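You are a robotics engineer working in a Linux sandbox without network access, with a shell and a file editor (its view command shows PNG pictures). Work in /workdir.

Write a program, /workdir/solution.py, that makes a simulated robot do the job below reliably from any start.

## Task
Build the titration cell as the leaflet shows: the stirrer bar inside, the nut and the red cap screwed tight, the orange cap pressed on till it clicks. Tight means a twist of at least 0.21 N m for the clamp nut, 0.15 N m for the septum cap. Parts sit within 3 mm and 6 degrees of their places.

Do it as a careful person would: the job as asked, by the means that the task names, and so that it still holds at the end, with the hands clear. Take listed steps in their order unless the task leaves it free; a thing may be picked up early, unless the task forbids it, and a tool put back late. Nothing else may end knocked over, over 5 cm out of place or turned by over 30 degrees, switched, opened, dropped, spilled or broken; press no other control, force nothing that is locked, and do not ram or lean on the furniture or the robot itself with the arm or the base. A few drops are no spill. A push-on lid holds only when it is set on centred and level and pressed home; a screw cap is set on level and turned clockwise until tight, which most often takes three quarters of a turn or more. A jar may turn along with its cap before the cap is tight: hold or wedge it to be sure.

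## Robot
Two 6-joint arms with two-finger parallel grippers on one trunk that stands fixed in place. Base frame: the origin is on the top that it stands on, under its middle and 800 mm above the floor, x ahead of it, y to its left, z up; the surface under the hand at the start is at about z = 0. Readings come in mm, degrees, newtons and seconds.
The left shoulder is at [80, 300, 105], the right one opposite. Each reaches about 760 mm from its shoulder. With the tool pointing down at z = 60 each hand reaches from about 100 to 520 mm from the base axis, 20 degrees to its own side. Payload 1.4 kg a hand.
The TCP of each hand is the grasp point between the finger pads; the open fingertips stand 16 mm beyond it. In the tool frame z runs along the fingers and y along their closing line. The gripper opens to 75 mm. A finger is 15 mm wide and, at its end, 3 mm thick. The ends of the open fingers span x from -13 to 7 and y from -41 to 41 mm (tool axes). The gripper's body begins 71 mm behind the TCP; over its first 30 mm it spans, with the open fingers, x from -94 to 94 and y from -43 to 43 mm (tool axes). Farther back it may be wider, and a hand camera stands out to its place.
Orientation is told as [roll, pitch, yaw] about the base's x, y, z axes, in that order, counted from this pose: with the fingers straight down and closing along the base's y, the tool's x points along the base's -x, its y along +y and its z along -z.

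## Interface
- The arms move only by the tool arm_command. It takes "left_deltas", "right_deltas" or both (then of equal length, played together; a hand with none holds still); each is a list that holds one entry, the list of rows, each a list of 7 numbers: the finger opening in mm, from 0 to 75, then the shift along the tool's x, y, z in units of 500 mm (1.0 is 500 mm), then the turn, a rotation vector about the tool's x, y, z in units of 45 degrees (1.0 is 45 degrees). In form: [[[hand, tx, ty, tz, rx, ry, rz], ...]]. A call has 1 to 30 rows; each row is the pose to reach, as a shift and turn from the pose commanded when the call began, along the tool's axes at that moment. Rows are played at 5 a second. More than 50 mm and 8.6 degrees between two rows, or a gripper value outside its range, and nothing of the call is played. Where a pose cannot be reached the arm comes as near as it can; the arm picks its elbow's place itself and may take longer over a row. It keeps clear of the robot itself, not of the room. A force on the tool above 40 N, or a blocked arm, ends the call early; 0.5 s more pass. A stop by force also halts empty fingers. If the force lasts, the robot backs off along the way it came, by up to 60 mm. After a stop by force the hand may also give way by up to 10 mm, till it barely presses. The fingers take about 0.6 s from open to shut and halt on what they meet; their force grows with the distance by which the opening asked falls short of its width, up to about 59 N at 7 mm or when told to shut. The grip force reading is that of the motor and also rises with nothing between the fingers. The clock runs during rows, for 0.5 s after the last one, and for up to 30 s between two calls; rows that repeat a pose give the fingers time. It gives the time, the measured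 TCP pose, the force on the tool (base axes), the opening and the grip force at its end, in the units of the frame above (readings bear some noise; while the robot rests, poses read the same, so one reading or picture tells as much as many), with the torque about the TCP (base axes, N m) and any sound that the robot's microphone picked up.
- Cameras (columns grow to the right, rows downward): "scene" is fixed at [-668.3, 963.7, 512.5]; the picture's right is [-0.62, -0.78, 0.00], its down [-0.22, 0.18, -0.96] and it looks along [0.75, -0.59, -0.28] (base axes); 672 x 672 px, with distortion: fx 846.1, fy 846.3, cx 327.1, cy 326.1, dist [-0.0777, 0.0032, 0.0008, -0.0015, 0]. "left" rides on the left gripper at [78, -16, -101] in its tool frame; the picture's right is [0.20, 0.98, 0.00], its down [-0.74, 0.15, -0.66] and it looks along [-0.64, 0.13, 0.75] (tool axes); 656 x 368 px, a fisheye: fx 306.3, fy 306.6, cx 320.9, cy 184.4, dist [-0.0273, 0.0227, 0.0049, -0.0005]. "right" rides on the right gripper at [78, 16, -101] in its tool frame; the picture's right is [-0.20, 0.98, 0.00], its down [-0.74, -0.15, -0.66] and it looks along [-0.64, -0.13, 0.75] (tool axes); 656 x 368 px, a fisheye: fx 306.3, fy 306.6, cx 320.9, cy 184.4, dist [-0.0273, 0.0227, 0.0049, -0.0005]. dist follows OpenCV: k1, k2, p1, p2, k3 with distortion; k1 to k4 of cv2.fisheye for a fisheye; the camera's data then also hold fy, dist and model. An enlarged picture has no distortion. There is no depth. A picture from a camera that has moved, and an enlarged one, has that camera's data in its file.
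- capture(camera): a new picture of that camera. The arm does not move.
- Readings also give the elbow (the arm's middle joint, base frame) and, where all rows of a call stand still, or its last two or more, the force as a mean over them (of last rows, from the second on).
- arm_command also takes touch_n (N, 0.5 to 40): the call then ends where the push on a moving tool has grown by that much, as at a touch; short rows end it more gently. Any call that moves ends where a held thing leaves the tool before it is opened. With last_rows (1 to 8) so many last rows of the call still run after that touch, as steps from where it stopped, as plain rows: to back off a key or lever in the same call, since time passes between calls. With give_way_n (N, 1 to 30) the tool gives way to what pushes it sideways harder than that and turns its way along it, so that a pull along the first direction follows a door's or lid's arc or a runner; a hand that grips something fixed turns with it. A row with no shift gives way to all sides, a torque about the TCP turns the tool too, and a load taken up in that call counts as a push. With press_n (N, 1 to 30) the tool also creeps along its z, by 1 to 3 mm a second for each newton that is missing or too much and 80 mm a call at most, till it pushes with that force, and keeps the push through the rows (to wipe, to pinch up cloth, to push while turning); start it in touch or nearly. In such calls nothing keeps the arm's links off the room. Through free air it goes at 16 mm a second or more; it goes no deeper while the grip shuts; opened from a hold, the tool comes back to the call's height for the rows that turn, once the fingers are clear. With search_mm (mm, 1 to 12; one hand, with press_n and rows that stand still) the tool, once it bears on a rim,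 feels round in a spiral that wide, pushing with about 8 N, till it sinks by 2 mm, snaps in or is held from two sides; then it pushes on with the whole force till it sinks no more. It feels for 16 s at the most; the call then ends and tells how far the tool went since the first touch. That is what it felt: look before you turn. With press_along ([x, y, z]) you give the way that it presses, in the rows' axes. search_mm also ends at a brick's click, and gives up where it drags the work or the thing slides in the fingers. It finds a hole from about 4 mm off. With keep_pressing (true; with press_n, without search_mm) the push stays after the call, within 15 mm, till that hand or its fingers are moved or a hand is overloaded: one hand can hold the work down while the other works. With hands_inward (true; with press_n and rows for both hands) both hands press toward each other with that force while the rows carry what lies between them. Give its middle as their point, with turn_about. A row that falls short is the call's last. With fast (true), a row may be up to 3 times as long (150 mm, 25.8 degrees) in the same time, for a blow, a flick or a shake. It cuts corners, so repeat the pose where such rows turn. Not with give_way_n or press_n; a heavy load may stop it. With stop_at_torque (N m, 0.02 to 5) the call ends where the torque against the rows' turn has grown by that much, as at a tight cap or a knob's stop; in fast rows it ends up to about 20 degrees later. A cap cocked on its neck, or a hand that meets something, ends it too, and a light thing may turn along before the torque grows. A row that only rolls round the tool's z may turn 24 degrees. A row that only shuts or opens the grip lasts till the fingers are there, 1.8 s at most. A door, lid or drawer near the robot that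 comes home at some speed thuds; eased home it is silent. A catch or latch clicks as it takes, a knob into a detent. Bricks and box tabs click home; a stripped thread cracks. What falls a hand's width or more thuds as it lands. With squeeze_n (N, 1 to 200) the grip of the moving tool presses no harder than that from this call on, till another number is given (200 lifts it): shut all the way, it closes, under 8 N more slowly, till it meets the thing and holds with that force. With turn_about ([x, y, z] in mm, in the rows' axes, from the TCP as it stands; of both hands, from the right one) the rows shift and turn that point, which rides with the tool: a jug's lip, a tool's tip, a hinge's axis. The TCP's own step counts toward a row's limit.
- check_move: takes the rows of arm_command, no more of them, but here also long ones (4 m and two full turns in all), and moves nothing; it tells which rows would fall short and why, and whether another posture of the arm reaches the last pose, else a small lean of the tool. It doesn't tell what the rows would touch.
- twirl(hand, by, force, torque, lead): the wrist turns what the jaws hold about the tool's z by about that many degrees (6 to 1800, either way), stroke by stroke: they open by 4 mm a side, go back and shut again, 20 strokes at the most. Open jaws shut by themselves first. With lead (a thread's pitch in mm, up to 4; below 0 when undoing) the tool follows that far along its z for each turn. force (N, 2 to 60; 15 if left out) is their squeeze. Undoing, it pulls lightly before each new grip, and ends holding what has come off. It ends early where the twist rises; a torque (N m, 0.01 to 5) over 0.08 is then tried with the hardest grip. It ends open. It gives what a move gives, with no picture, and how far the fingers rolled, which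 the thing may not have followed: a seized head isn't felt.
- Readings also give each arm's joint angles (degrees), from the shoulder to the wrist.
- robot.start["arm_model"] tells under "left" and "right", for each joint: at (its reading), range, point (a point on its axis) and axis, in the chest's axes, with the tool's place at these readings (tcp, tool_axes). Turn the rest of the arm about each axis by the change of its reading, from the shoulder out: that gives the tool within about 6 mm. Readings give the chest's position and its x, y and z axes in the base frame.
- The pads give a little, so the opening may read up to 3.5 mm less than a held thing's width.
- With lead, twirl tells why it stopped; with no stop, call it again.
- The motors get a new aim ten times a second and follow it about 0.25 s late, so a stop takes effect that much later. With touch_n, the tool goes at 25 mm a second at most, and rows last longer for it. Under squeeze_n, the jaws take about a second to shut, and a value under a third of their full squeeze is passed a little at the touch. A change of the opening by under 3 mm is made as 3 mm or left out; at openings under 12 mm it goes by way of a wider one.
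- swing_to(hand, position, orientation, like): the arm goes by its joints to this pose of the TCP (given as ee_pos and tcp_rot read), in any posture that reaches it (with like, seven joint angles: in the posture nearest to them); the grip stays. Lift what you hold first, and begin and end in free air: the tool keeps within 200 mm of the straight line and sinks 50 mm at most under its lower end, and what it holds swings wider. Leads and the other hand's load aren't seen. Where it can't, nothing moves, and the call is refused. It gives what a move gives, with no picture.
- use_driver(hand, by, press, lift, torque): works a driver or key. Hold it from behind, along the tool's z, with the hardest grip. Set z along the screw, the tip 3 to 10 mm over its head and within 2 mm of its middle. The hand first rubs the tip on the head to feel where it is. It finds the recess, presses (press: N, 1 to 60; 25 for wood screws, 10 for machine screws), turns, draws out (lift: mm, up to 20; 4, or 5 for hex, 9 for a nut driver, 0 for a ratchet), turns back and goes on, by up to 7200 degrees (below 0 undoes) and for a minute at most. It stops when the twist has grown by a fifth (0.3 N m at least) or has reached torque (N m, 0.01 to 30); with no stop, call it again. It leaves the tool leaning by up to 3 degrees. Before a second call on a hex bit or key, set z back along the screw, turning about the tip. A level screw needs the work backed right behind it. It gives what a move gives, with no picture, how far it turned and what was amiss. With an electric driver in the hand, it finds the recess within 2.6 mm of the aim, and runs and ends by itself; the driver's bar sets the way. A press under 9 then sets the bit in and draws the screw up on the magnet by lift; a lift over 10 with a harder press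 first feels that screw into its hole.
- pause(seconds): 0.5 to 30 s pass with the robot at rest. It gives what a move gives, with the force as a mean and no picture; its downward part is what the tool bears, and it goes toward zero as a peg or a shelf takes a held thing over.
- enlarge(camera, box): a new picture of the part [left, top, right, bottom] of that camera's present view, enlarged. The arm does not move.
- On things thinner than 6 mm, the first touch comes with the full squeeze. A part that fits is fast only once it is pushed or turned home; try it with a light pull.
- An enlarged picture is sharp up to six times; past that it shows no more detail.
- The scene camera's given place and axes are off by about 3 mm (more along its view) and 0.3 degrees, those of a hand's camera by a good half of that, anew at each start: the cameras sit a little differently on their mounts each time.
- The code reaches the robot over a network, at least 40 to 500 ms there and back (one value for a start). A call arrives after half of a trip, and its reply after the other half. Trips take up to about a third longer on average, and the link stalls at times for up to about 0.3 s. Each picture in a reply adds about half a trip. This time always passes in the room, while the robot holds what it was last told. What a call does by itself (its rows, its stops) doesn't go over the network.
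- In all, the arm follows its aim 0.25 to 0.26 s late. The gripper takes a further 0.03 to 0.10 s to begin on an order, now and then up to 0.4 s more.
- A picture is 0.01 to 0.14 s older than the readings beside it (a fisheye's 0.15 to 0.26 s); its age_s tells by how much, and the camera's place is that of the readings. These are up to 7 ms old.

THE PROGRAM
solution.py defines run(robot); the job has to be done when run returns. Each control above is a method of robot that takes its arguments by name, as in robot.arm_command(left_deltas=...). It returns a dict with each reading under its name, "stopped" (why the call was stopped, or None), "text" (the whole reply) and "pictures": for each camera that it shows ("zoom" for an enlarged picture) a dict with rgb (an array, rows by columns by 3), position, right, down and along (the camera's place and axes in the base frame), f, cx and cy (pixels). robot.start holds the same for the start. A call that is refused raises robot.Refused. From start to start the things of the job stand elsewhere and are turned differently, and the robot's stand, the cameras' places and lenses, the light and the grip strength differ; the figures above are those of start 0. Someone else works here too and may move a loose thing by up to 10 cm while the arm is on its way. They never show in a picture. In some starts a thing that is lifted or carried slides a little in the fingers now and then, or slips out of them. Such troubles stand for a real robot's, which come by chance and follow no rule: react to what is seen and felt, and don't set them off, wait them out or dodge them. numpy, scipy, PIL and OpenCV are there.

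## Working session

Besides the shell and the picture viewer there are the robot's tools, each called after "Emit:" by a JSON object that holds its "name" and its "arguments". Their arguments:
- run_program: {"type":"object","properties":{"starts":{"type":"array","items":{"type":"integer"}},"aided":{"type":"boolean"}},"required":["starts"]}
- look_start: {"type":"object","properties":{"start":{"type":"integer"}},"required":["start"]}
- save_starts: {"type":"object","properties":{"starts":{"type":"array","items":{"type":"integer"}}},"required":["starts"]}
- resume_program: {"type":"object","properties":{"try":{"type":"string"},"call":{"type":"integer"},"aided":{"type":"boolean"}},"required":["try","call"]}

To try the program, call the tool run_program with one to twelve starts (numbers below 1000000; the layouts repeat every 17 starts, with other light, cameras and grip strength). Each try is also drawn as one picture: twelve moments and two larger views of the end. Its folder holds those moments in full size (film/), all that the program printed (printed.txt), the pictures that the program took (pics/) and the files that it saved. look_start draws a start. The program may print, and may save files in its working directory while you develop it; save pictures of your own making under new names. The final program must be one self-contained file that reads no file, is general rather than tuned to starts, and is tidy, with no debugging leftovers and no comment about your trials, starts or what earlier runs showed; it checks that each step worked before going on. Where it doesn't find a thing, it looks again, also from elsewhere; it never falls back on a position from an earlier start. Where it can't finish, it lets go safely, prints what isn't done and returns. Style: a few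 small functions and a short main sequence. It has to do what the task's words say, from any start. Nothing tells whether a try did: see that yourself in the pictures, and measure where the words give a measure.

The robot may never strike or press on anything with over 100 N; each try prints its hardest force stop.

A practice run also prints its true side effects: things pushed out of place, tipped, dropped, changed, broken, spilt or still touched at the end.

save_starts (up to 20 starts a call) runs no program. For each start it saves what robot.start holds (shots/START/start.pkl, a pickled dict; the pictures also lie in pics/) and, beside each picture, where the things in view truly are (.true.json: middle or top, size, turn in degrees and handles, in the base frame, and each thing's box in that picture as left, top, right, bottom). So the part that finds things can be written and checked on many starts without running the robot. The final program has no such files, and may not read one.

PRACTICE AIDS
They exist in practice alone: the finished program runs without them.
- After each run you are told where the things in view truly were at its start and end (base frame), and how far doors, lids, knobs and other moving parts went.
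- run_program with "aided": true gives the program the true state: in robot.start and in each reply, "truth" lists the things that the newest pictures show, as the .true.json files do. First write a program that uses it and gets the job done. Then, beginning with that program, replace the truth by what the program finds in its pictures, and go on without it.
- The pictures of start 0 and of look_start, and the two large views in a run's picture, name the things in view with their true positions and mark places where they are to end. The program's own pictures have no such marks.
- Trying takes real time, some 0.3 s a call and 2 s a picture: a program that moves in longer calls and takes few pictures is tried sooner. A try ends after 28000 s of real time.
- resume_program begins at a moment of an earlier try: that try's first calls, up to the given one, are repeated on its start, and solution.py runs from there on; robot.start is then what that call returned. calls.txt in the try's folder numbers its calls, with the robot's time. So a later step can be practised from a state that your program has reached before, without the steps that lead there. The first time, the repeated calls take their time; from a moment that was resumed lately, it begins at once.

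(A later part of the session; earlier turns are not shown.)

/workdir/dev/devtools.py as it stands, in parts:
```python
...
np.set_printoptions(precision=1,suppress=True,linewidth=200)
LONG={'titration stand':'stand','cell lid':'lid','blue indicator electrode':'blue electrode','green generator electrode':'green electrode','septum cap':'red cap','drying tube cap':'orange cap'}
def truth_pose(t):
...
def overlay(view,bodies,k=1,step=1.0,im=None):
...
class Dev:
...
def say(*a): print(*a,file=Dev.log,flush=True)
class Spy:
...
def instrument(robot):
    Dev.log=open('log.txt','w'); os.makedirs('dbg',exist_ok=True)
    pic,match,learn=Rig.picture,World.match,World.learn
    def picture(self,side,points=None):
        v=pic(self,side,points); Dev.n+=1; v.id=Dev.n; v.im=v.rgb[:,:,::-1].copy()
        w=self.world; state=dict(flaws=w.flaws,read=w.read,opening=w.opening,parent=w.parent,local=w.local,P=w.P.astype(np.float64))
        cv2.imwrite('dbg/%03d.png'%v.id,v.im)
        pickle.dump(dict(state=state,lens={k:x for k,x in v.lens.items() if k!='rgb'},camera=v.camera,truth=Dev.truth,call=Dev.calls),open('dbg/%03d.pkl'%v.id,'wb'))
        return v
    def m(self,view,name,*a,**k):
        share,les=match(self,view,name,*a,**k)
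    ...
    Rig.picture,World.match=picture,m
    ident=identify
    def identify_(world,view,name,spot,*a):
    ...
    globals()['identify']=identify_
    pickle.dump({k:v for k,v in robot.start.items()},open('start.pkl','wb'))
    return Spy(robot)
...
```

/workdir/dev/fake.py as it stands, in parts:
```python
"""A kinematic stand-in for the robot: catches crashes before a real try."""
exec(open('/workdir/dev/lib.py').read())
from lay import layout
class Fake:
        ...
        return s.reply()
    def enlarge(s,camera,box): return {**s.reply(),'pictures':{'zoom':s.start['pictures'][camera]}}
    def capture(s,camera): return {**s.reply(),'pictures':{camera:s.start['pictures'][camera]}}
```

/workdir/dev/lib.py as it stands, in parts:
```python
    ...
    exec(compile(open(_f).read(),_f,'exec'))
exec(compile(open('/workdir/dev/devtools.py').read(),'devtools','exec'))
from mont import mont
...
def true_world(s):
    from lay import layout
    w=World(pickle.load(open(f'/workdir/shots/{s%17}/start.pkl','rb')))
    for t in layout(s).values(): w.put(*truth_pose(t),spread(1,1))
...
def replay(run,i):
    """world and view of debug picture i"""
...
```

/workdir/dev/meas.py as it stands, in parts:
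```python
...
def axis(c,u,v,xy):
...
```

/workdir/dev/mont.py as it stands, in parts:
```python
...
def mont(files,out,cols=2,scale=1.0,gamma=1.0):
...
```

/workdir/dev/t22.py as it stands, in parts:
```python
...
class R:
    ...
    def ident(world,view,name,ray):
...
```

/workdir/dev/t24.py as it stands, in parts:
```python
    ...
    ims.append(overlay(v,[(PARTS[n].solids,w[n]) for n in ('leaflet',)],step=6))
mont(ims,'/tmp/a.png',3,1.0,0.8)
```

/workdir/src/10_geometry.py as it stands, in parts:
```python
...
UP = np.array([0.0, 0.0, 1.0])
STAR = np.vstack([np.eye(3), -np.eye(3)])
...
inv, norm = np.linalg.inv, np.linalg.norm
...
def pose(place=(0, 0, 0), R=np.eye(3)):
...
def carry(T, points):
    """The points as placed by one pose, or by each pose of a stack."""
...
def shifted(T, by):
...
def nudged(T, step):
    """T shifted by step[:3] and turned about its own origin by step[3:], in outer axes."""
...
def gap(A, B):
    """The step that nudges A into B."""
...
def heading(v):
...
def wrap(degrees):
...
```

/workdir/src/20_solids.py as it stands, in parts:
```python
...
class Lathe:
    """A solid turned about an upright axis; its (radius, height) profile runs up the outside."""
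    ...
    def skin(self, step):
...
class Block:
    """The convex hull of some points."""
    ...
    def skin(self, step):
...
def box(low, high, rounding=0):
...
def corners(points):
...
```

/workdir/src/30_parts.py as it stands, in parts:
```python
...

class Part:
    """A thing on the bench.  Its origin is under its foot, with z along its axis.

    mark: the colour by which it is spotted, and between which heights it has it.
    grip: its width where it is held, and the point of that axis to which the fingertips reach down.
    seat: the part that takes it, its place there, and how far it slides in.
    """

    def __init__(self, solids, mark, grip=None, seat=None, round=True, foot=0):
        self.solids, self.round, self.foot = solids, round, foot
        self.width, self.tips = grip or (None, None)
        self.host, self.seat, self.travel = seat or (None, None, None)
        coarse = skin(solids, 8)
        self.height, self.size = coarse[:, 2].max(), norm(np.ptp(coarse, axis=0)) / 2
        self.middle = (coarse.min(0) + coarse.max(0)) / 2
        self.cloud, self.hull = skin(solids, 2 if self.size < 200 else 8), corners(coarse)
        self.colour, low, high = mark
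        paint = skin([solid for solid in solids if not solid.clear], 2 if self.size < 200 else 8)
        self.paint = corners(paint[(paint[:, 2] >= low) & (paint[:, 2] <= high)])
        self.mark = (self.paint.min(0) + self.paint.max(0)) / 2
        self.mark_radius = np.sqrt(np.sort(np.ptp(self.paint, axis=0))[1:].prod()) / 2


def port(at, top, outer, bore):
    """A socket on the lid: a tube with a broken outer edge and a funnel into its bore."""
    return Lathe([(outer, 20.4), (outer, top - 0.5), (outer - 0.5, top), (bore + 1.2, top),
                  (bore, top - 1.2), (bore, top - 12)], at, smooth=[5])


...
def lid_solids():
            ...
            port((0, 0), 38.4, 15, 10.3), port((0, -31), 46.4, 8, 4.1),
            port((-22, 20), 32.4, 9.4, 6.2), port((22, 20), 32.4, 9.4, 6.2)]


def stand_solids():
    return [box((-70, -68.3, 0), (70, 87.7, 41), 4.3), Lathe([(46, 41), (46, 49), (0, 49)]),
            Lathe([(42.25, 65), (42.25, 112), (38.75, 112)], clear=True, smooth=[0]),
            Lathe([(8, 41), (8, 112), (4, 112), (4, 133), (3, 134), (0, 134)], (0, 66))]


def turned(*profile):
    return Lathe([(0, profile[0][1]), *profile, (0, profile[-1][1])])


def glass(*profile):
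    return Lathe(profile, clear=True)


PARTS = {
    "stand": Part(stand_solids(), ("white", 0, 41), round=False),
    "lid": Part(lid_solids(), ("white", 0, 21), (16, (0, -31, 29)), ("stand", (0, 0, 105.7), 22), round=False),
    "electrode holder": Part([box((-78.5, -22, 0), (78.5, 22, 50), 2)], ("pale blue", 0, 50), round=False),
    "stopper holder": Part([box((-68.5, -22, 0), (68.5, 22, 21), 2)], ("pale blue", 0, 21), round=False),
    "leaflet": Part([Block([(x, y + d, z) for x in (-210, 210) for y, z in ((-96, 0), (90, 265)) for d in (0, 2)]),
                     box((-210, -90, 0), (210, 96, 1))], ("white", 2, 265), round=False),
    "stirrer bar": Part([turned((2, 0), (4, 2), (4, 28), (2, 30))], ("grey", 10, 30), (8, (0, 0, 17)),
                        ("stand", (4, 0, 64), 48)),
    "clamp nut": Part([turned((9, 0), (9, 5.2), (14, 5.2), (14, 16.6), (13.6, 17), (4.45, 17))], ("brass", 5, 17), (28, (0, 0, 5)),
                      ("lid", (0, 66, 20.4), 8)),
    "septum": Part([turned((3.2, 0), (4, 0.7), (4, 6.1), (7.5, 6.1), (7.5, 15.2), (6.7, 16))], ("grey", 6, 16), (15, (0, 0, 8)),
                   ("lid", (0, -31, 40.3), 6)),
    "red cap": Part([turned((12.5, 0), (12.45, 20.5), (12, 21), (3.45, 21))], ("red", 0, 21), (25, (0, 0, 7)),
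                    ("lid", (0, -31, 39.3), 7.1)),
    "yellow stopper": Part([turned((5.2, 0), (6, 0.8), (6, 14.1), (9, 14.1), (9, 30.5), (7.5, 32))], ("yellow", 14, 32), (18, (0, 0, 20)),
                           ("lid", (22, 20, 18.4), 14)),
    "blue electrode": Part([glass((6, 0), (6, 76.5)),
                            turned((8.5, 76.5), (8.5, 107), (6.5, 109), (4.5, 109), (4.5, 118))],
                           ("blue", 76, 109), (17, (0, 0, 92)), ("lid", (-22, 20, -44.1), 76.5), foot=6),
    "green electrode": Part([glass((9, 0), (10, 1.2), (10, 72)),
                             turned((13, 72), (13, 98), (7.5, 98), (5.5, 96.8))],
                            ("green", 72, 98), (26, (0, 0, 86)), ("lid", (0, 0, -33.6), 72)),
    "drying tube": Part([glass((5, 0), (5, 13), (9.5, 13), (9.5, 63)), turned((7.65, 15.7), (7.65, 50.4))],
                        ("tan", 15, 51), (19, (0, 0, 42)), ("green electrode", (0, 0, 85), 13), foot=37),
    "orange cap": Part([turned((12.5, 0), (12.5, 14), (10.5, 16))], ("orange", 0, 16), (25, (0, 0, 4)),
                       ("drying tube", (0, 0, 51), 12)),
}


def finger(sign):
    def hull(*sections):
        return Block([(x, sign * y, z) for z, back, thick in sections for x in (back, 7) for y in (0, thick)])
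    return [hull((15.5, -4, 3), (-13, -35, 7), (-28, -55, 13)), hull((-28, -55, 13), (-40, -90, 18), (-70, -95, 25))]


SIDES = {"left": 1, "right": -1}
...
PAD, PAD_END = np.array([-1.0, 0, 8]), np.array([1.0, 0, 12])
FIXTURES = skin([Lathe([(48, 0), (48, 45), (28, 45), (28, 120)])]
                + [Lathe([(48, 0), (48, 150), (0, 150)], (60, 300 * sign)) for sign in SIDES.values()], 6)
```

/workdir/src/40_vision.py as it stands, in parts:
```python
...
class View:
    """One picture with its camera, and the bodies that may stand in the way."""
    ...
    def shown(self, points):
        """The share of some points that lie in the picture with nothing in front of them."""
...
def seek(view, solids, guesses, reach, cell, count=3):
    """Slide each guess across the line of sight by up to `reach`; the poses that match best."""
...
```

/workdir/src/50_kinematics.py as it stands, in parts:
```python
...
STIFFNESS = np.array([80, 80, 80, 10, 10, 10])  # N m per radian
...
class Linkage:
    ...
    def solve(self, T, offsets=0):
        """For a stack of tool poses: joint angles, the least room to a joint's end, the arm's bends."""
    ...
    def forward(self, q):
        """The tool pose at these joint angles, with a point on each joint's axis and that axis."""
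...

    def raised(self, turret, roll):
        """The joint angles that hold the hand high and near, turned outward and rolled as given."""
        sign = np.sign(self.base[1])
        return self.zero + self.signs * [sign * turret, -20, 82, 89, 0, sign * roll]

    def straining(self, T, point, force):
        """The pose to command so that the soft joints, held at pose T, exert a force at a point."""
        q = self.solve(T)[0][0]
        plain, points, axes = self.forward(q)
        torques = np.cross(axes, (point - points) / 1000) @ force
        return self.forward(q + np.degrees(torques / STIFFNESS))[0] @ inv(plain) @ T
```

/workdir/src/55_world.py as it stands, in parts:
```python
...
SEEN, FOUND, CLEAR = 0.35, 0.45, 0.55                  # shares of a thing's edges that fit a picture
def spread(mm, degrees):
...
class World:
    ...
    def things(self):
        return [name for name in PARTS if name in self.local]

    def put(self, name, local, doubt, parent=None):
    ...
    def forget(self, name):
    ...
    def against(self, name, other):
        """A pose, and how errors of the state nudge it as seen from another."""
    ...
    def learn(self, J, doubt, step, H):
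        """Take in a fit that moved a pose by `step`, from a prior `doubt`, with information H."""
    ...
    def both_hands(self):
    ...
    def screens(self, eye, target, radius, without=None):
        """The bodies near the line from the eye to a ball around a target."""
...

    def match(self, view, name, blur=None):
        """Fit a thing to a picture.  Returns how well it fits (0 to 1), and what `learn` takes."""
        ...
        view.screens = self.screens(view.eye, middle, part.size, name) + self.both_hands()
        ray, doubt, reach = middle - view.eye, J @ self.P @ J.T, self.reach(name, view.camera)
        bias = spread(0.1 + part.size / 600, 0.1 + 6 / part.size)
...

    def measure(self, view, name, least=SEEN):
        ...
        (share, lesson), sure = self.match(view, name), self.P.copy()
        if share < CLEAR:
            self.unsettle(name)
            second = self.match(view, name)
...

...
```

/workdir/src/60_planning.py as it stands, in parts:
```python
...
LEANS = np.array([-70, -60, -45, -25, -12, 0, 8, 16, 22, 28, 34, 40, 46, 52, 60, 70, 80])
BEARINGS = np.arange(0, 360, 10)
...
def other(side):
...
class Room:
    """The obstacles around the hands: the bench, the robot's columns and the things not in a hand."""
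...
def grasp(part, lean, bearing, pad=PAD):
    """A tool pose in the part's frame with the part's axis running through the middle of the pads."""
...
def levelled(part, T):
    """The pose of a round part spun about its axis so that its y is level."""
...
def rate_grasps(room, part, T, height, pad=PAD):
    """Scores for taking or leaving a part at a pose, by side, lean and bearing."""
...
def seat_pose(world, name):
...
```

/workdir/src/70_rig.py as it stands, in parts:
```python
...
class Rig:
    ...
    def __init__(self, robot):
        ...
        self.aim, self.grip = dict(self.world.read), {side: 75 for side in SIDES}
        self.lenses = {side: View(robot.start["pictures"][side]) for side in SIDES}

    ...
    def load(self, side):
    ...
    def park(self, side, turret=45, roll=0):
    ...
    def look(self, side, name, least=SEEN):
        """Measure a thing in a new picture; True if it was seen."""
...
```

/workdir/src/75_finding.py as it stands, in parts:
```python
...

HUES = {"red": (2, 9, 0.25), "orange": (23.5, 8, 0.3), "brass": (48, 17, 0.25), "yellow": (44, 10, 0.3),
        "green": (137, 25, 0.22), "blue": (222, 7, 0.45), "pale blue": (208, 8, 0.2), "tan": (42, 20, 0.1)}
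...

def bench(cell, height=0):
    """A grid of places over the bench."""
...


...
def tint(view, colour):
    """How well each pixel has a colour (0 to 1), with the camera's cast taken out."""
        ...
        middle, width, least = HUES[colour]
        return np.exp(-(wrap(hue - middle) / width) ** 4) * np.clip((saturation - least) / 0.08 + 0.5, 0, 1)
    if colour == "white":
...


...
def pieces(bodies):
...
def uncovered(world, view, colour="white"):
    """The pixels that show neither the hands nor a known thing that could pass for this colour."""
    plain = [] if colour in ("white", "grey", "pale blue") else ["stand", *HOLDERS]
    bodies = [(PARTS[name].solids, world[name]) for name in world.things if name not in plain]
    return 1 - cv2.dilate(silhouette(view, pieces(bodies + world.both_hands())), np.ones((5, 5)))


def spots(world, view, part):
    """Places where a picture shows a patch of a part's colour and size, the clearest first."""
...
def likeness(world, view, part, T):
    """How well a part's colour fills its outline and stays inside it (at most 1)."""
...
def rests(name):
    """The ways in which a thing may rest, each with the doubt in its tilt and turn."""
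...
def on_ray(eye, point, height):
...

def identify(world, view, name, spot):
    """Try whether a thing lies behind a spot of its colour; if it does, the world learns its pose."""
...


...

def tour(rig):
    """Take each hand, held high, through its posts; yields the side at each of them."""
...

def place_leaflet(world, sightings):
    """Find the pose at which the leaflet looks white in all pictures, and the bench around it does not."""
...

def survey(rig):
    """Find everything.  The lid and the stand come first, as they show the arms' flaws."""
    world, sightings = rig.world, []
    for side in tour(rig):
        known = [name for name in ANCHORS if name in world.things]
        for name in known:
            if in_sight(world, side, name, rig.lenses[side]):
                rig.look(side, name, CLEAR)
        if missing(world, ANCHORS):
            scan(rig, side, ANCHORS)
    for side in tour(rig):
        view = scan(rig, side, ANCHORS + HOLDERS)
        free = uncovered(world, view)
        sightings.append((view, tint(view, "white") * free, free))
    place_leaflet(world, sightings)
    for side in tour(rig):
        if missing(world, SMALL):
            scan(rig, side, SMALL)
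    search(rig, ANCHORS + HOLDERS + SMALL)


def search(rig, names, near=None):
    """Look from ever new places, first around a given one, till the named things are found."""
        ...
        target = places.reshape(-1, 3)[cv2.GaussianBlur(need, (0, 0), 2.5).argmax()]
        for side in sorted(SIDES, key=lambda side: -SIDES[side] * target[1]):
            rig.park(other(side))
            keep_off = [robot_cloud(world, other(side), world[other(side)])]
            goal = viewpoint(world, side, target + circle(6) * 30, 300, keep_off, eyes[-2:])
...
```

```bash
cd /workdir && cat > dev/t26.py <<'EOF'
exec(open('/workdir/dev/lib.py').read())
ims=[]
for a in sys.argv[1:]:
    r,i,n=a.split(':'); run=glob.glob('runs/*'+r)[-1]; w,v=replay(run,int(i)); n=[k for k in PARTS if k.startswith(n)][0]
    own=v.cast; v.cast=View(pickle.load(open(run+'/start.pkl','rb'))['pictures'][v.camera.split()[0]]).cast
    t=tint(v,PARTS[n].colour); h,s,val=cv2.split(cv2.cvtColor(np.float32(v.smooth/v.cast/255),cv2.COLOR_RGB2HSV)); m=(s>0.3)&(h>15)&(h<80)
    print(a,v.cast,own,'hue',np.percentile(h[m],[10,50,90]) if m.any() else '','sat',np.percentile(s[m],[10,50,90]) if m.any() else '')
    k=240/v.rgb.shape[0]; ims+=[cv2.resize(x,None,fx=k,fy=k,interpolation=cv2.INTER_AREA) for x in (v.rgb[:,:,::-1],cv2.cvtColor(np.uint8(t*255),cv2.COLOR_GRAY2BGR))]
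mont(ims,'/tmp/a.png',6 if ims[0].shape[1]<300 else 4)
EOF
python3 dev/t26.py 121:48:yel 121:75:yel 123:126:yel 123:151:yel 123:193:yel 121:51:dry 121:76:dry 123:145:dry 123:153:dry; python3 dev/mont.py /tmp/b.png 2 1 0.8 runs/017_start123/dbg/{001,006,011,016,019,156}.png
```

```text
121:48:yel [1.07 1.   0.93] [1.06 0.99 0.95] hue [43.49 45.33 47.97] sat [0.48 0.69 0.85]
121:75:yel [1.06 0.98 0.96] [1.05 0.98 0.97] hue [43.22 45.36 46.61] sat [0.56 0.69 0.88]
123:126:yel [1.04 1.01 0.96] [1.03 1.   0.97] hue [36.1  50.59 67.72] sat [0.34 0.47 0.82]
123:151:yel [1.04 1.01 0.96] [1.04 0.99 0.97] hue [29.04 55.09 67.87] sat [0.34 0.44 0.83]
123:193:yel [1.03 1.   0.97] [1.01 1.   0.99] hue [39.73 44.27 47.92] sat [0.41 0.75 0.88]
121:51:dry [1.07 1.   0.93] [1.06 0.99 0.95] hue [43.42 45.69 47.6 ] sat [0.46 0.68 0.84]
121:76:dry [1.06 0.98 0.96] [1.05 0.98 0.98] hue [42.16 45.28 46.5 ] sat [0.33 0.69 0.9 ]
123:145:dry [1.04 1.01 0.96] [1.02 1.01 0.97] hue [38.57 40.   42.19] sat [0.3  0.31 0.32]
123:153:dry [1.04 1.01 0.96] [1.03 1.01 0.96] hue [38.68 40.4  42.12] sat [0.3  0.31 0.33]
```

View /tmp/a.png

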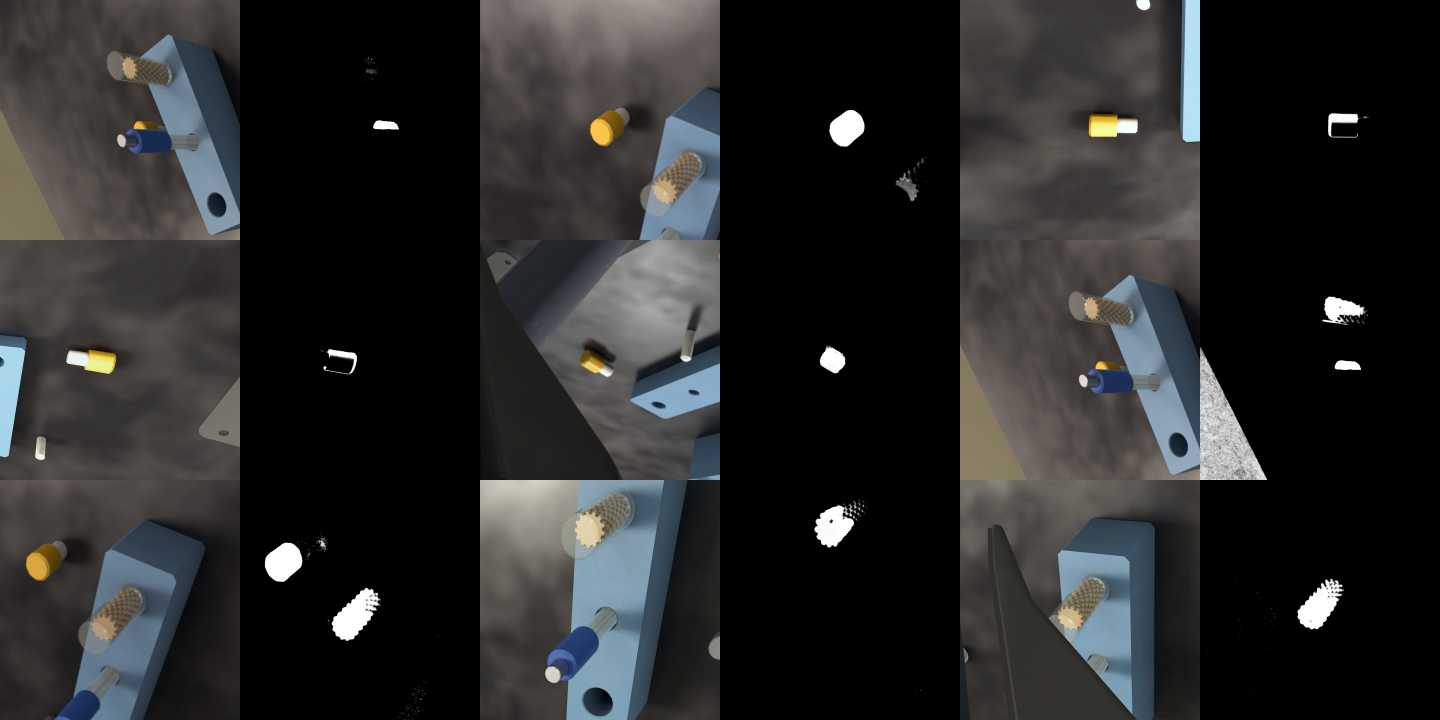

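View /tmp/b.png

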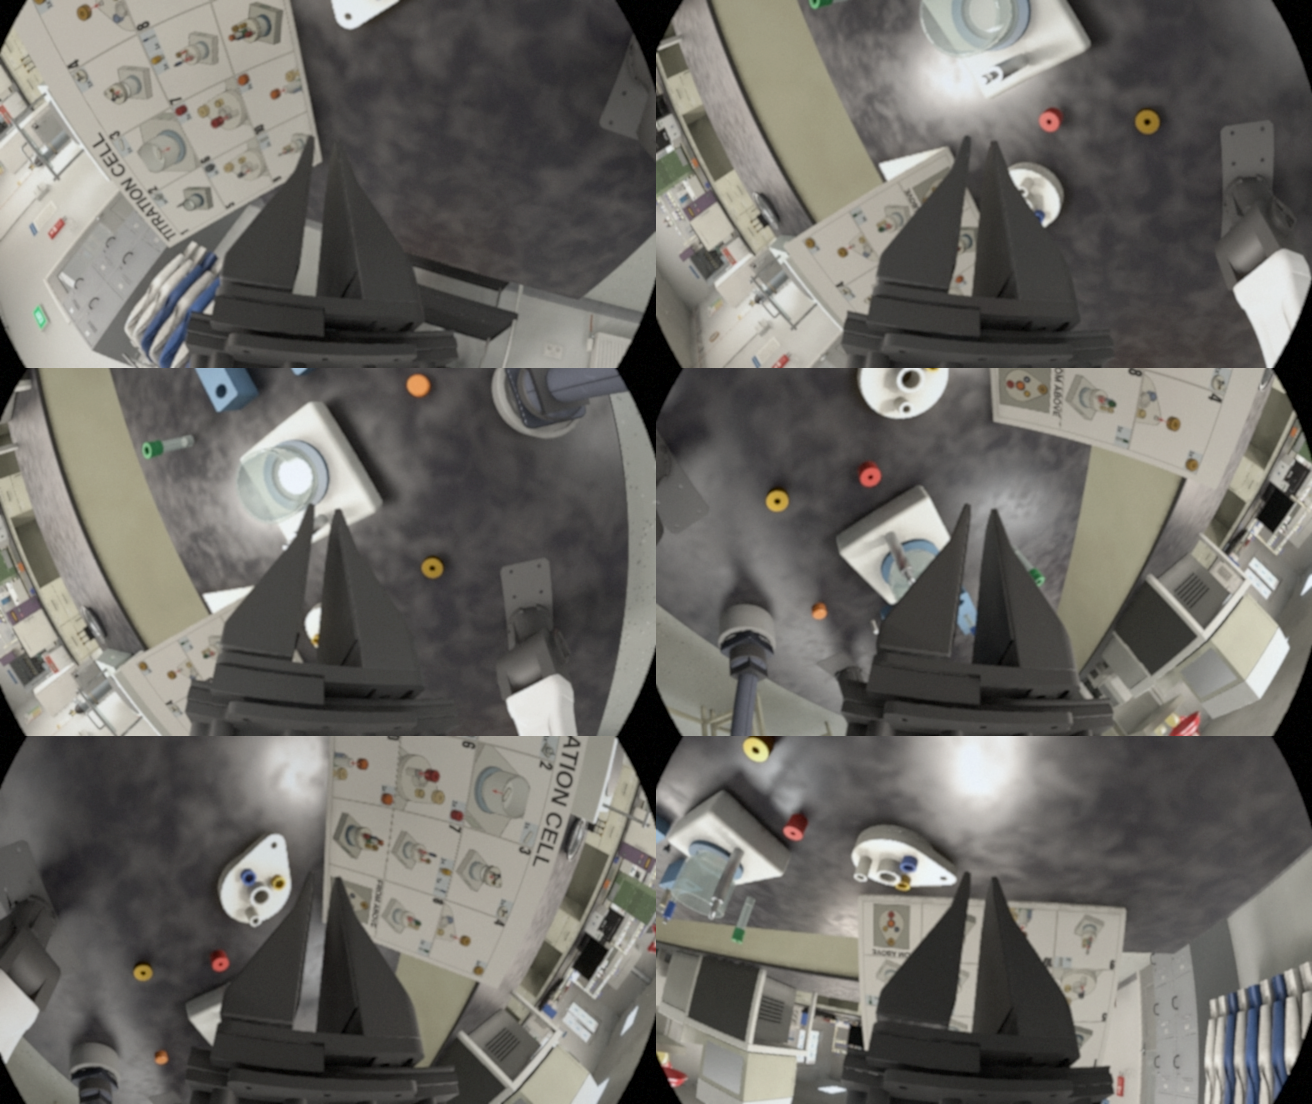

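```bash
cd /workdir && python3 - <<'EOF'
def sub(f,a,b,n=1):
    s=open(f).read(); assert a in s,(f,a); open(f,'w').write(s.replace(a,b,n))
def between(f,a,b,new):
    s=open(f).read(); i=s.index(a); j=s.index(b,i) if b else len(s); open(f,'w').write(s[:i]+new+s[j:])
P='src/30_parts.py'
between(P,'class Part:','def port(','''class Part:
    """A thing on the bench.  Its origin is under its foot, with z along its axis.

    mark: the colour by which it is spotted, and between which heights its last solid has it.
    grip: its width where it is held, and the point of that axis to which the fingertips reach down.
    seat: the part that takes it, its place there, and how far it slides in.
    push: the most force that it may need to go in.
    thread: how high it rests before it is screwed down, and the twist (N m) to tighten it to.
    foot: how high it stands in its holder.
    """

    def __init__(self, solids, mark, grip=None, seat=None, push=0, thread=None, round=True, foot=0):
        self.solids, self.push, self.round, self.foot = solids, push, round, foot
        self.width, self.tips = grip or (None, None)
        self.host, self.seat, self.travel = seat or (None, None, None)
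        self.rest, self.twist = thread or (0, None)
        coarse = skin(solids, 8)
        self.size, self.middle = norm(np.ptp(coarse, axis=0)) / 2, (coarse.min(0) + coarse.max(0)) / 2
        step = 2 if self.size < 200 else 8
        self.cloud, self.hull, paint = skin(solids, step), corners(coarse), skin(solids[-1:], step)
        self.colour, low, high = mark
        self.paint = corners(paint[(paint[:, 2] >= low) & (paint[:, 2] <= high)])
        self.mark = (self.paint.min(0) + self.paint.max(0)) / 2
        self.mark_radius = np.sqrt(np.sort(np.ptp(self.paint, axis=0))[1:].prod()) / 2


''')
sub(P,'port((-22, 20), 32.4, 9.4, 6.2), port((22, 20), 32.4, 9.4, 6.2)','port((22, 20), 32.4, 9.4, 6.2), port((-22, 20), 32.4, 9.4, 6.2)')
between(P,'def stand_solids','def turned','''def stand_solids():
    return [Lathe([(42.25, 65), (42.25, 112), (38.75, 112)], clear=True, smooth=[0]),
            Lathe([(8, 41), (8, 112), (4, 112), (4, 133), (3, 134), (0, 134)], (0, 66)),
            Lathe([(46, 41), (46, 49), (0, 49)]), box((-70, -68.3, 0), (70, 87.7, 41), 4.3)]


def leaflet_solids():
    sheet = [(x, y + d, z) for x in (-210, 210) for y, z in ((-96, 0), (90, 265)) for d in (0, 2)]
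    return [box((-210, -90, 0), (210, 96, 1)), Block(sheet)]


''')
between(P,'PARTS = {','def finger(','''PARTS = {
    "stand": Part(stand_solids(), ("white", 0, 41), round=False),
    "electrode holder": Part([box((-78.5, -22, 0), (78.5, 22, 50), 2)], ("pale blue", 0, 50), round=False),
    "stopper holder": Part([box((-68.5, -22, 0), (68.5, 22, 21), 2)], ("pale blue", 0, 21), round=False),
    "leaflet": Part(leaflet_solids(), ("white", 0, 265), round=False),
    "stirrer bar": Part([turned((2, 0), (4, 2), (4, 28), (2, 30))], ("grey", 10, 30),
                        grip=(8, (0, 0, 17)), seat=("stand", (4, 0, 64), 48)),
    "lid": Part(lid_solids(), ("blue", 20, 33),
                grip=(16, (0, -31, 29)), seat=("stand", (0, 0, 105.7), 22), push=10, round=False),
    "clamp nut": Part([turned((9, 0), (9, 5.2), (14, 5.2), (14, 16.6), (13.6, 17), (4.45, 17))], ("brass", 5, 17),
                      grip=(28, (0, 0, 5)), seat=("lid", (0, 66, 20.4), 8), push=5, thread=(7.4, 0.4)),
    "septum": Part([turned((3.2, 0), (4, 0.7), (4, 6.1), (7.5, 6.1), (7.5, 15.2), (6.7, 16))], ("grey", 6, 16),
                   grip=(15, (0, 0, 8)), seat=("lid", (0, -31, 40.3), 6), push=30),
    "red cap": Part([turned((12.5, 0), (12.45, 20.5), (12, 21), (3.45, 21))], ("red", 0, 21),
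                    grip=(25, (0, 0, 7)), seat=("lid", (0, -31, 39.3), 17), push=5, thread=(4.1, 0.31)),
    "yellow stopper": Part([turned((5.2, 0), (6, 0.8), (6, 14.1), (9, 14.1), (9, 30.5), (7.5, 32))], ("yellow", 14, 32),
                           grip=(18, (0, 0, 20)), seat=("lid", (22, 20, 18.4), 14), push=20),
    "blue electrode": Part([glass((6, 0), (6, 76.5)),
                            turned((8.5, 76.5), (8.5, 107), (6.5, 109), (4.5, 109), (4.5, 118))], ("blue", 76, 109),
                           grip=(17, (0, 0, 92)), seat=("lid", (-22, 20, -44.1), 76.5), push=20, foot=6),
    "green electrode": Part([glass((9, 0), (10, 1.2), (10, 72)),
                             turned((13, 72), (13, 98), (7.5, 98), (5.5, 96.8))], ("green", 72, 98),
                            grip=(26, (0, 0, 86)), seat=("lid", (0, 0, -33.6), 72), push=20),
    "drying tube": Part([glass((5, 0), (5, 13), (9.5, 13), (9.5, 63)),
                         turned((7.65, 15.7), (7.65, 50.4))], ("tan", 15, 51),
                        grip=(19, (0, 0, 42)), seat=("green electrode", (0, 0, 85), 13), push=15, foot=37),
    "orange cap": Part([turned((12.5, 0), (12.5, 14), (10.5, 16))], ("orange", 0, 16),
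                       grip=(25, (0, 0, 4)), seat=("drying tube", (0, 0, 51), 12), push=35),
}
STEPS = [name for name in PARTS if PARTS[name].host]


''')
between(P,'FIXTURES = ',None,'''MOUNTS = [([Lathe([(48, 0), (48, 45), (28, 45), (28, 120)])], pose())] + [
    ([Lathe([(48, 0), (48, 150), (0, 150)]), box((-38, -102, -1), (38, 102, 2))], pose((60, 300 * sign, 0)))
    for sign in SIDES.values()]
FIXTURES = np.vstack([carry(T, skin(solids, 6)) for solids, T in MOUNTS])
''')
K='src/50_kinematics.py'
between(K,'\n    def raised(',None,'''    def raised(self, turret, roll):
        """The joint angles that hold the hand high and near, turned outward and rolled as given."""
        sign = np.sign(self.base[1])
        return self.zero + self.signs * [sign * turret, -20, 82, 89, 0, sign * roll]

    def give(self, T, point):
        """The joint angles at a pose, and how far the soft joints give per newton of push down at a point."""
        q = self.solve(T)[0][0]
        _, points, axes = self.forward(q)
        return q, np.degrees(np.cross(axes, (point - points) / 1000) @ -UP / STIFFNESS)

    def most_push(self, T, point):
        """How hard a hand at a pose can push down before a joint's command is at its end."""
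        q, give = self.give(T, point)
        return (np.where(give > 0, self.range[:, 1] - 1 - q, q - self.range[:, 0] - 1) / (abs(give) + 1e-6)).min()

    def straining(self, T, point, force):
        """The pose to command so that a hand, held up at pose T, pushes straight down at a point."""
        q, give = self.give(T, point)
        return self.forward(q + give * force)[0] @ inv(self.forward(q)[0]) @ T
''')
W='src/55_world.py'
sub(W,'''        return [name for name in PARTS if name in self.local]
''','''        return [name for name in PARTS if self.knows(name)]

    def knows(self, name):
        return name is None or name in SIDES or name in self.local and self.knows(self.parent[name])
''')
between(W,'    def match(','        ray, doubt, reach','''    def shows(self, view, name):
        """Set a view up for a thing; returns the share of it that should be in plain sight."""
        part, T = PARTS[name], self[name]
        view.T = self[view.camera]
        view.screens = self.screens(view.eye, carry(T, part.middle), part.size, name) + self.both_hands()
        return view.shown(carry(T, part.cloud[::len(part.cloud) // 100]))

    def match(self, view, name, blur=None):
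        """Fit a thing to a picture.  Returns how well it fits (0 to 1), and what `learn` takes."""
        self.shows(view, name)
        part, (T, J) = PARTS[name], self.against(name, view.camera)
        middle = carry(T, part.middle)
''')
sub(W,'        if share < CLEAR:\n','        if share < CLEAR and (self.parent[name] in SIDES or self.shows(view, name) > 0.6):\n')
F='src/75_finding.py'
between(F,'HUES = {','def bench','''HUES = {"red": (2, 9, 0.25), "orange": (23.5, 8, 0.3), "green": (137, 25, 0.22), "blue": (222, 7, 0.45),
        "yellow": (44, 10, 0.3), "brass": (48, 17, 0.25), "tan": (42, 20, 0.1), "pale blue": (208, 8, 0.2)}
POSTS = [(10, 60), (-40, 90), (-60, 110), (-20, -90), (10, -110)]  # turret and roll of the raised hand
ANCHORS, HOLDERS = ["lid", "stand"], ["electrode holder", "stopper holder"]
SMALL = [name for colour in [*HUES, "grey"] for name in STEPS if PARTS[name].round and PARTS[name].colour == colour]


''')
sub(F,'''        return np.exp(-(wrap(hue - middle) / width) ** 4) *''','''        glare = 0.6 * ((middle + 60) % 120 - 60) * (view.smooth.max(2) > 240)  # glare shifts the hue this way
        off = wrap(hue - middle) - np.clip(wrap(hue - middle), np.minimum(glare, 0), np.maximum(glare, 0))
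        return np.exp(-(off / width) ** 4) *''')
sub(F,'pieces(bodies + world.both_hands())','pieces(bodies + world.both_hands() + MOUNTS)')
sub(F,'neither the hands nor','neither the robot nor')
between(F,'def identify(','def tour(','''def recognise(world, view, name, spot):
    """Fit a thing to a spot of its colour.  Returns its share of edges, its likely pose and what the fit teaches."""
    part, best = PARTS[name], (0, 0, None, None)
    for poses, degrees in rests(name):
        guesses = [shifted(T, on_ray(view.eye, spot, mark[2]) - mark) for T in poses for mark in [carry(T, part.mark)]]
        view.screens = world.screens(view.eye, spot, 2 * part.size) + world.both_hands()
        for T in seek(view, part.solids, guesses, 4 + part.mark_radius * 0.7, 0.3 + part.size / 50, 4):
            place = on_ray(view.eye, T[:3, 3], poses[0][2, 3])
            prior = pose(place, T[:3, :3]), spread((50, 50, 1 if place[2] > 3 else 0.2), degrees)
            world.put(name, *prior)
            (share, lesson), shown = world.match(view, name, 1 + part.size / 25), world.shows(view, name)
            world.forget(name)
            if share > FOUND and shown > 0.5:
                plain = name in ANCHORS or part.colour == "grey"
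                colour = 4 * (share - 0.6) if plain else likeness(world, view, part, nudged(prior[0], lesson[2]))
                LOG.append((name, share, colour, shown, nudged(prior[0], lesson[2])))
                if share + colour > best[0] and (plain or colour > 0.1):
                    best = (share + colour, share - 0.12 * plain, prior, lesson)
    return best[1:]


LOG = []


def missing(world, names):
    return [name for name in names if not world.knows(name)]


def scan(rig, side, names):
    """Look for the named things in a hand's present view, and closely at what may be one."""
    world, view = rig.world, rig.picture(side)
    for name in missing(world, names):
        part, view.T = PARTS[name], world[view.camera]
        for spot in spots(world, view, part)[:3 if part.round else 5]:
            if part.round or recognise(world, view, name, spot)[0] > SEEN:
                around = spot + STAR * (norm(part.hull - part.mark, axis=1).max() + 10)
                share, prior, lesson = recognise(world, rig.picture(side, around), name, spot)
                if share > 0.5:
                    world.put(name, *prior)
                    world.learn(*lesson)
                    break
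    view.T = world[view.camera]
    return view


''')
between(F,'def survey(','def search(','''def survey(rig):
    """Find everything.  The lid and the stand come first, as they show the arms' flaws."""
    world, sightings = rig.world, []
    for side in tour(rig):
        measure_anchors(rig, side)
        if missing(world, ANCHORS):
            scan(rig, side, ANCHORS)
    for side in tour(rig):
        measure_anchors(rig, side)
        view = scan(rig, side, ANCHORS + HOLDERS)
        free = uncovered(world, view)
        sightings.append((view, tint(view, "white") * free, free))
    place_leaflet(world, sightings)
    search(rig, ANCHORS + HOLDERS)
    for side in tour(rig):
        if missing(world, SMALL):
            scan(rig, side, SMALL)
    search(rig, SMALL)


''')
sub(F,'def place_leaflet(','''def measure_anchors(rig, side):
    world = rig.world
    for name in filter(world.knows, ANCHORS):
        if world.shows(rig.lenses[side], name) > 0.6 and norm(gap(world[name], world[side + " camera"])[:3]) < 600:
            rig.look(side, name, CLEAR)


def place_leaflet(''')
sub(F,'''        for side in sorted(SIDES, key=lambda side: -SIDES[side] * target[1]):
            rig.park(other(side))
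''','''        for side in sorted((side for side in SIDES if not rig.load(side)), key=lambda side: -SIDES[side] * target[1]):
            rig.park(other(side))
''')
sub('src/70_rig.py','View(robot.start["pictures"][side]) for','View(robot.start["pictures"][side], side + " camera") for')
between('dev/devtools.py','    ident=identify','    pickle.dump({k:v','''    ident=recognise
    def identify_(world,view,name,spot,*a):
        LOG.clear(); Dev.quiet=True; r=ident(world,view,name,spot,*a); Dev.quiet=False; t=Dev.known.get(name)
        best=max(LOG,key=lambda x:x[1]+x[2],default=None)
        if best or t and norm(spot[:2]-t['centre'][:2])<30: say('  i%d %s %s'%(view.id,name,'FOUND' if r[0]>0.5 else 'no'),spot.round(),'%.2f %.2f %.2f up %.0f'%(*best[1:4],best[4][2,2]) if best else '-','true off %.0f'%norm((carry(best[4],PARTS[name].middle) if best else spot)[:2]-t['centre'][:2]) if t else '')
        if r[0]>.5: overlay(view,[(PARTS[name].solids,best[4])],im=view.im); cv2.imwrite('dbg/%03d.jpg'%view.id,view.im)
        return r
    globals()['recognise']=identify_
''')
EOF
cat > dev/t27.py <<'EOF'
"""largest push available at the orange cap's and septum's seats"""
exec(open('/workdir/dev/lib.py').read())
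for s in range(17):
    w=true_world(s); out='%2d'%s
    for n in STEPS: w.put(n,pose(PARTS[n].seat),spread(1,1),PARTS[n].host)
    for n in ('orange cap','drying tube','septum'):
        for m in STEPS[STEPS.index(n):]: w.forget(m)
        p=PARTS[n]; T=levelled(p,seat_pose(w,n)); sc=rate_grasps(Room(w),p,T,30); out+=' | '+n[:3]
        for si,side in enumerate(SIDES):
            c=[(w.links[side].most_push(T@grasp(p,LEANS[k],BEARINGS[b]),T[:3,3]),LEANS[k],wrap(BEARINGS[b]-heading(T[:3,3]-w.links[side].base))) for k,b in np.argwhere(sc[si]>0.4)]
            out+=' %s %3.0fN lean %3d b %4d'%(side[0],*max(c)) if c else ' %s none               '%side[0]
    print(out)
EOF
python3 dev/t27.py
```

```text
 0 | ora l 160N lean -70 b -124 r 155N lean -70 b  117 | dry l 160N lean -70 b -124 r 155N lean -70 b  117 | sep l 189N lean  80 b  -58 r 185N lean  80 b   65
 1 | ora l 180N lean  80 b   58 r 179N lean  80 b  -57 | dry l 180N lean  80 b   58 r 179N lean  80 b  -57 | sep l 189N lean  60 b   62 r 198N lean  60 b   65
 2 | ora l 160N lean -70 b -130 r 112N lean  80 b  -58 | dry l 177N lean  70 b   59 r 118N lean  80 b  -58 | sep l 184N lean  70 b  -57 r 148N lean  80 b   68
 3 | ora l 102N lean  80 b   50 r 179N lean  80 b  -63 | dry l 105N lean  80 b  -59 r 179N lean  80 b  -63 | sep l 111N lean  80 b  -59 r 177N lean  80 b   60
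 4 | ora l 155N lean -70 b  120 r 156N lean -70 b -121 | dry l 158N lean  80 b   60 r 161N lean  80 b  -61 | sep l 192N lean  80 b   62 r 199N lean  60 b  -67
 5 | ora l 154N lean -70 b  115 r 157N lean -70 b  125 | dry l 166N lean  80 b   65 r 155N lean -70 b -124 | sep l 171N lean  80 b  -60 r 191N lean  60 b   62
 6 | ora l 148N lean -70 b -117 r 178N lean  80 b   62 | dry l 159N lean -70 b -117 r 178N lean  80 b   62 | sep l 161N lean  80 b   60 r 183N lean  80 b  -61
 7 | ora l 178N lean  80 b  -61 r 156N lean -70 b  116 | dry l 178N lean  80 b  -61 r 156N lean -70 b  116 | sep l 184N lean  70 b   62 r 180N lean  80 b  -66
 8 | ora l 154N lean -70 b  115 r 154N lean -70 b  117 | dry l 158N lean  80 b   65 r 154N lean -70 b  117 | sep l 185N lean  70 b  -67 r 188N lean  80 b  -64
 9 | ora l 113N lean  80 b   58 r 160N lean -70 b  130 | dry l 118N lean  80 b   58 r 178N lean  70 b  -59 | sep l 148N lean  80 b  -68 r 184N lean  70 b   57
10 | ora l 125N lean  80 b  -61 r 156N lean -70 b  120 | dry l 133N lean  80 b  -61 r 156N lean -70 b -119 | sep l 179N lean  80 b  -68 r 188N lean  70 b   61
11 | ora l 154N lean -70 b -117 r 155N lean -70 b  141 | dry l 155N lean  80 b   62 r 155N lean -70 b  141 | sep l 187N lean  80 b  -63 r 185N lean  70 b  -44
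12 | ora l 178N lean  80 b   61 r 154N lean -70 b -115 | dry l 178N lean  80 b   61 r 178N lean  80 b   64 | sep l 199N lean  60 b   66 r 199N lean  60 b  -66
13 | ora l 154N lean -70 b -114 r 181N lean  80 b  -58 | dry l 154N lean -70 b -114 r 182N lean  80 b  -58 | sep l 180N lean  80 b   68 r 198N lean  60 b   64
14 | ora l 156N lean -70 b  117 r 106N lean  80 b  -55 | dry l 156N lean -70 b  117 r 111N lean  80 b  -55 | sep l 186N lean  80 b   66 r 120N lean  80 b   56
15 | ora l 113N lean  80 b  -58 r  66N lean  80 b  -21 | dry l 118N lean  80 b  -58 r  70N lean  80 b   28 | sep l 157N lean -70 b -114 r  43N lean  22 b    3
16 | ora l 179N lean  80 b   60 r 179N lean  80 b   64 | dry l 183N lean  80 b  -59 r 179N lean  80 b   64 | sep l 199N lean  60 b  -64 r 195N lean  80 b  -59
```

```bash
cd /workdir && cat > dev/t27.py <<'EOF'
"""largest push available at the orange cap's seat by lean"""
exec(open('/workdir/dev/lib.py').read())
print(LEANS)
for s in (0,1,3,14,15):
    w=true_world(s)
    for n in STEPS[:-1]: w.put(n,pose(PARTS[n].seat),spread(1,1),PARTS[n].host)
    n='orange cap'; p=PARTS[n]; T=levelled(p,seat_pose(w,n)); sc=rate_grasps(Room(w,[n]),p,T,30); pk=rate_grasps(Room(w,[n]),p,w[n],40)
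    for si,side in enumerate(SIDES):
        L=w.links[side]; out='%2d %s r=%d '%(s,side[0],norm((T[:3,3]-L.base)[:2]))
        for k in range(len(LEANS)):
            c=[(L.most_push(G,T[:3,3]),abs(L.give(G,T[:3,3])[1]).max(),wrap(BEARINGS[b]-heading(T[:3,3]-L.base))) for b in np.flatnonzero(sc[si,k]>0.4) for G in [T@grasp(p,LEANS[k],BEARINGS[b])]]
            if c: out+=' %d%s:%.0fN/%.1f/b%d'%(LEANS[k],'*' if pk[si,k].max()>.4 else '',*max(c))
        print(out)
EOF
python3 dev/t27.py
```

```text
[-70 -60 -45 -25 -12   0   8  16  22  28  34  40  46  52  60  70  80]
 0 l r=371  -70:160N/1.0/b-124 -60:138N/1.0/b-124 -45:72N/0.9/b-124 28*:36N/0.4/b-4 34*:43N/0.6/b-4 40*:47N/0.7/b-4 46*:51N/0.7/b-24 52:56N/0.7/b-34 60:68N/0.6/b45 70:95N/0.7/b55 80:133N/0.7/b55
 0 r r=424  -70:155N/1.0/b117 -60:150N/1.0/b117 -45:60N/0.8/b-122 34*:39N/0.6/b-2 40*:46N/0.7/b-2 46*:51N/0.9/b-2 52:56N/0.8/b-32 60:67N/0.7/b-42 70:90N/0.7/b57 80:136N/0.8/b-62
 1 l r=329  -70:159N/1.0/b128 -60:149N/1.0/b-121 -45:71N/0.8/b128 28*:38N/0.5/b-1 34*:42N/0.6/b-1 40*:45N/0.7/b-1 46*:48N/0.7/b28 52:54N/0.6/b38 60:66N/0.6/b-51 70:107N/0.8/b58 80:180N/0.9/b58
 1 r r=317  -70:156N/1.0/b-127 -60:150N/1.0/b-127 -45:77N/0.9/b-127 28:38N/0.4/b2 34:42N/0.6/b2 40:44N/0.7/b2 46:47N/0.7/b-27 52:53N/0.6/b-37 60:65N/0.7/b52 70:108N/0.8/b-57 80:179N/0.9/b-57
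 3 l r=568  60:56N/1.1/b10 70:72N/0.9/b40 80:102N/0.8/b50
 3 r r=394  -60:125N/0.9/b-123 -45:68N/0.8/b-123 28:34N/0.4/b-3 34*:42N/0.6/b-3 40*:47N/0.7/b-3 46*:51N/0.8/b16 52:57N/0.7/b-33 60:68N/0.6/b46 70:93N/0.7/b56 80:179N/0.9/b-63
14 l r=436  -70:156N/1.0/b117 -60:148N/1.0/b117 -45:56N/0.8/b-122 34*:38N/0.6/b-2 40*:46N/0.7/b-2 46*:51N/0.9/b-2 52:56N/0.8/b27 60:67N/0.7/b-42 70:89N/0.6/b-52 80:132N/0.8/b-62
14 r r=554  52:48N/1.0/b4 60:58N/1.1/b-15 70:75N/0.8/b44 80:106N/0.7/b-55
15 l r=525  52:51N/1.0/b1 60:61N/0.9/b-28 70:79N/0.7/b-48 80:113N/0.6/b-58
15 r r=191  34*:24N/0.6/b-1 40*:26N/0.7/b-1 46*:28N/0.9/b-1 52:30N/0.9/b-11 60:35N/0.7/b-21 70:45N/0.6/b-21 80:66N/0.6/b-21
```

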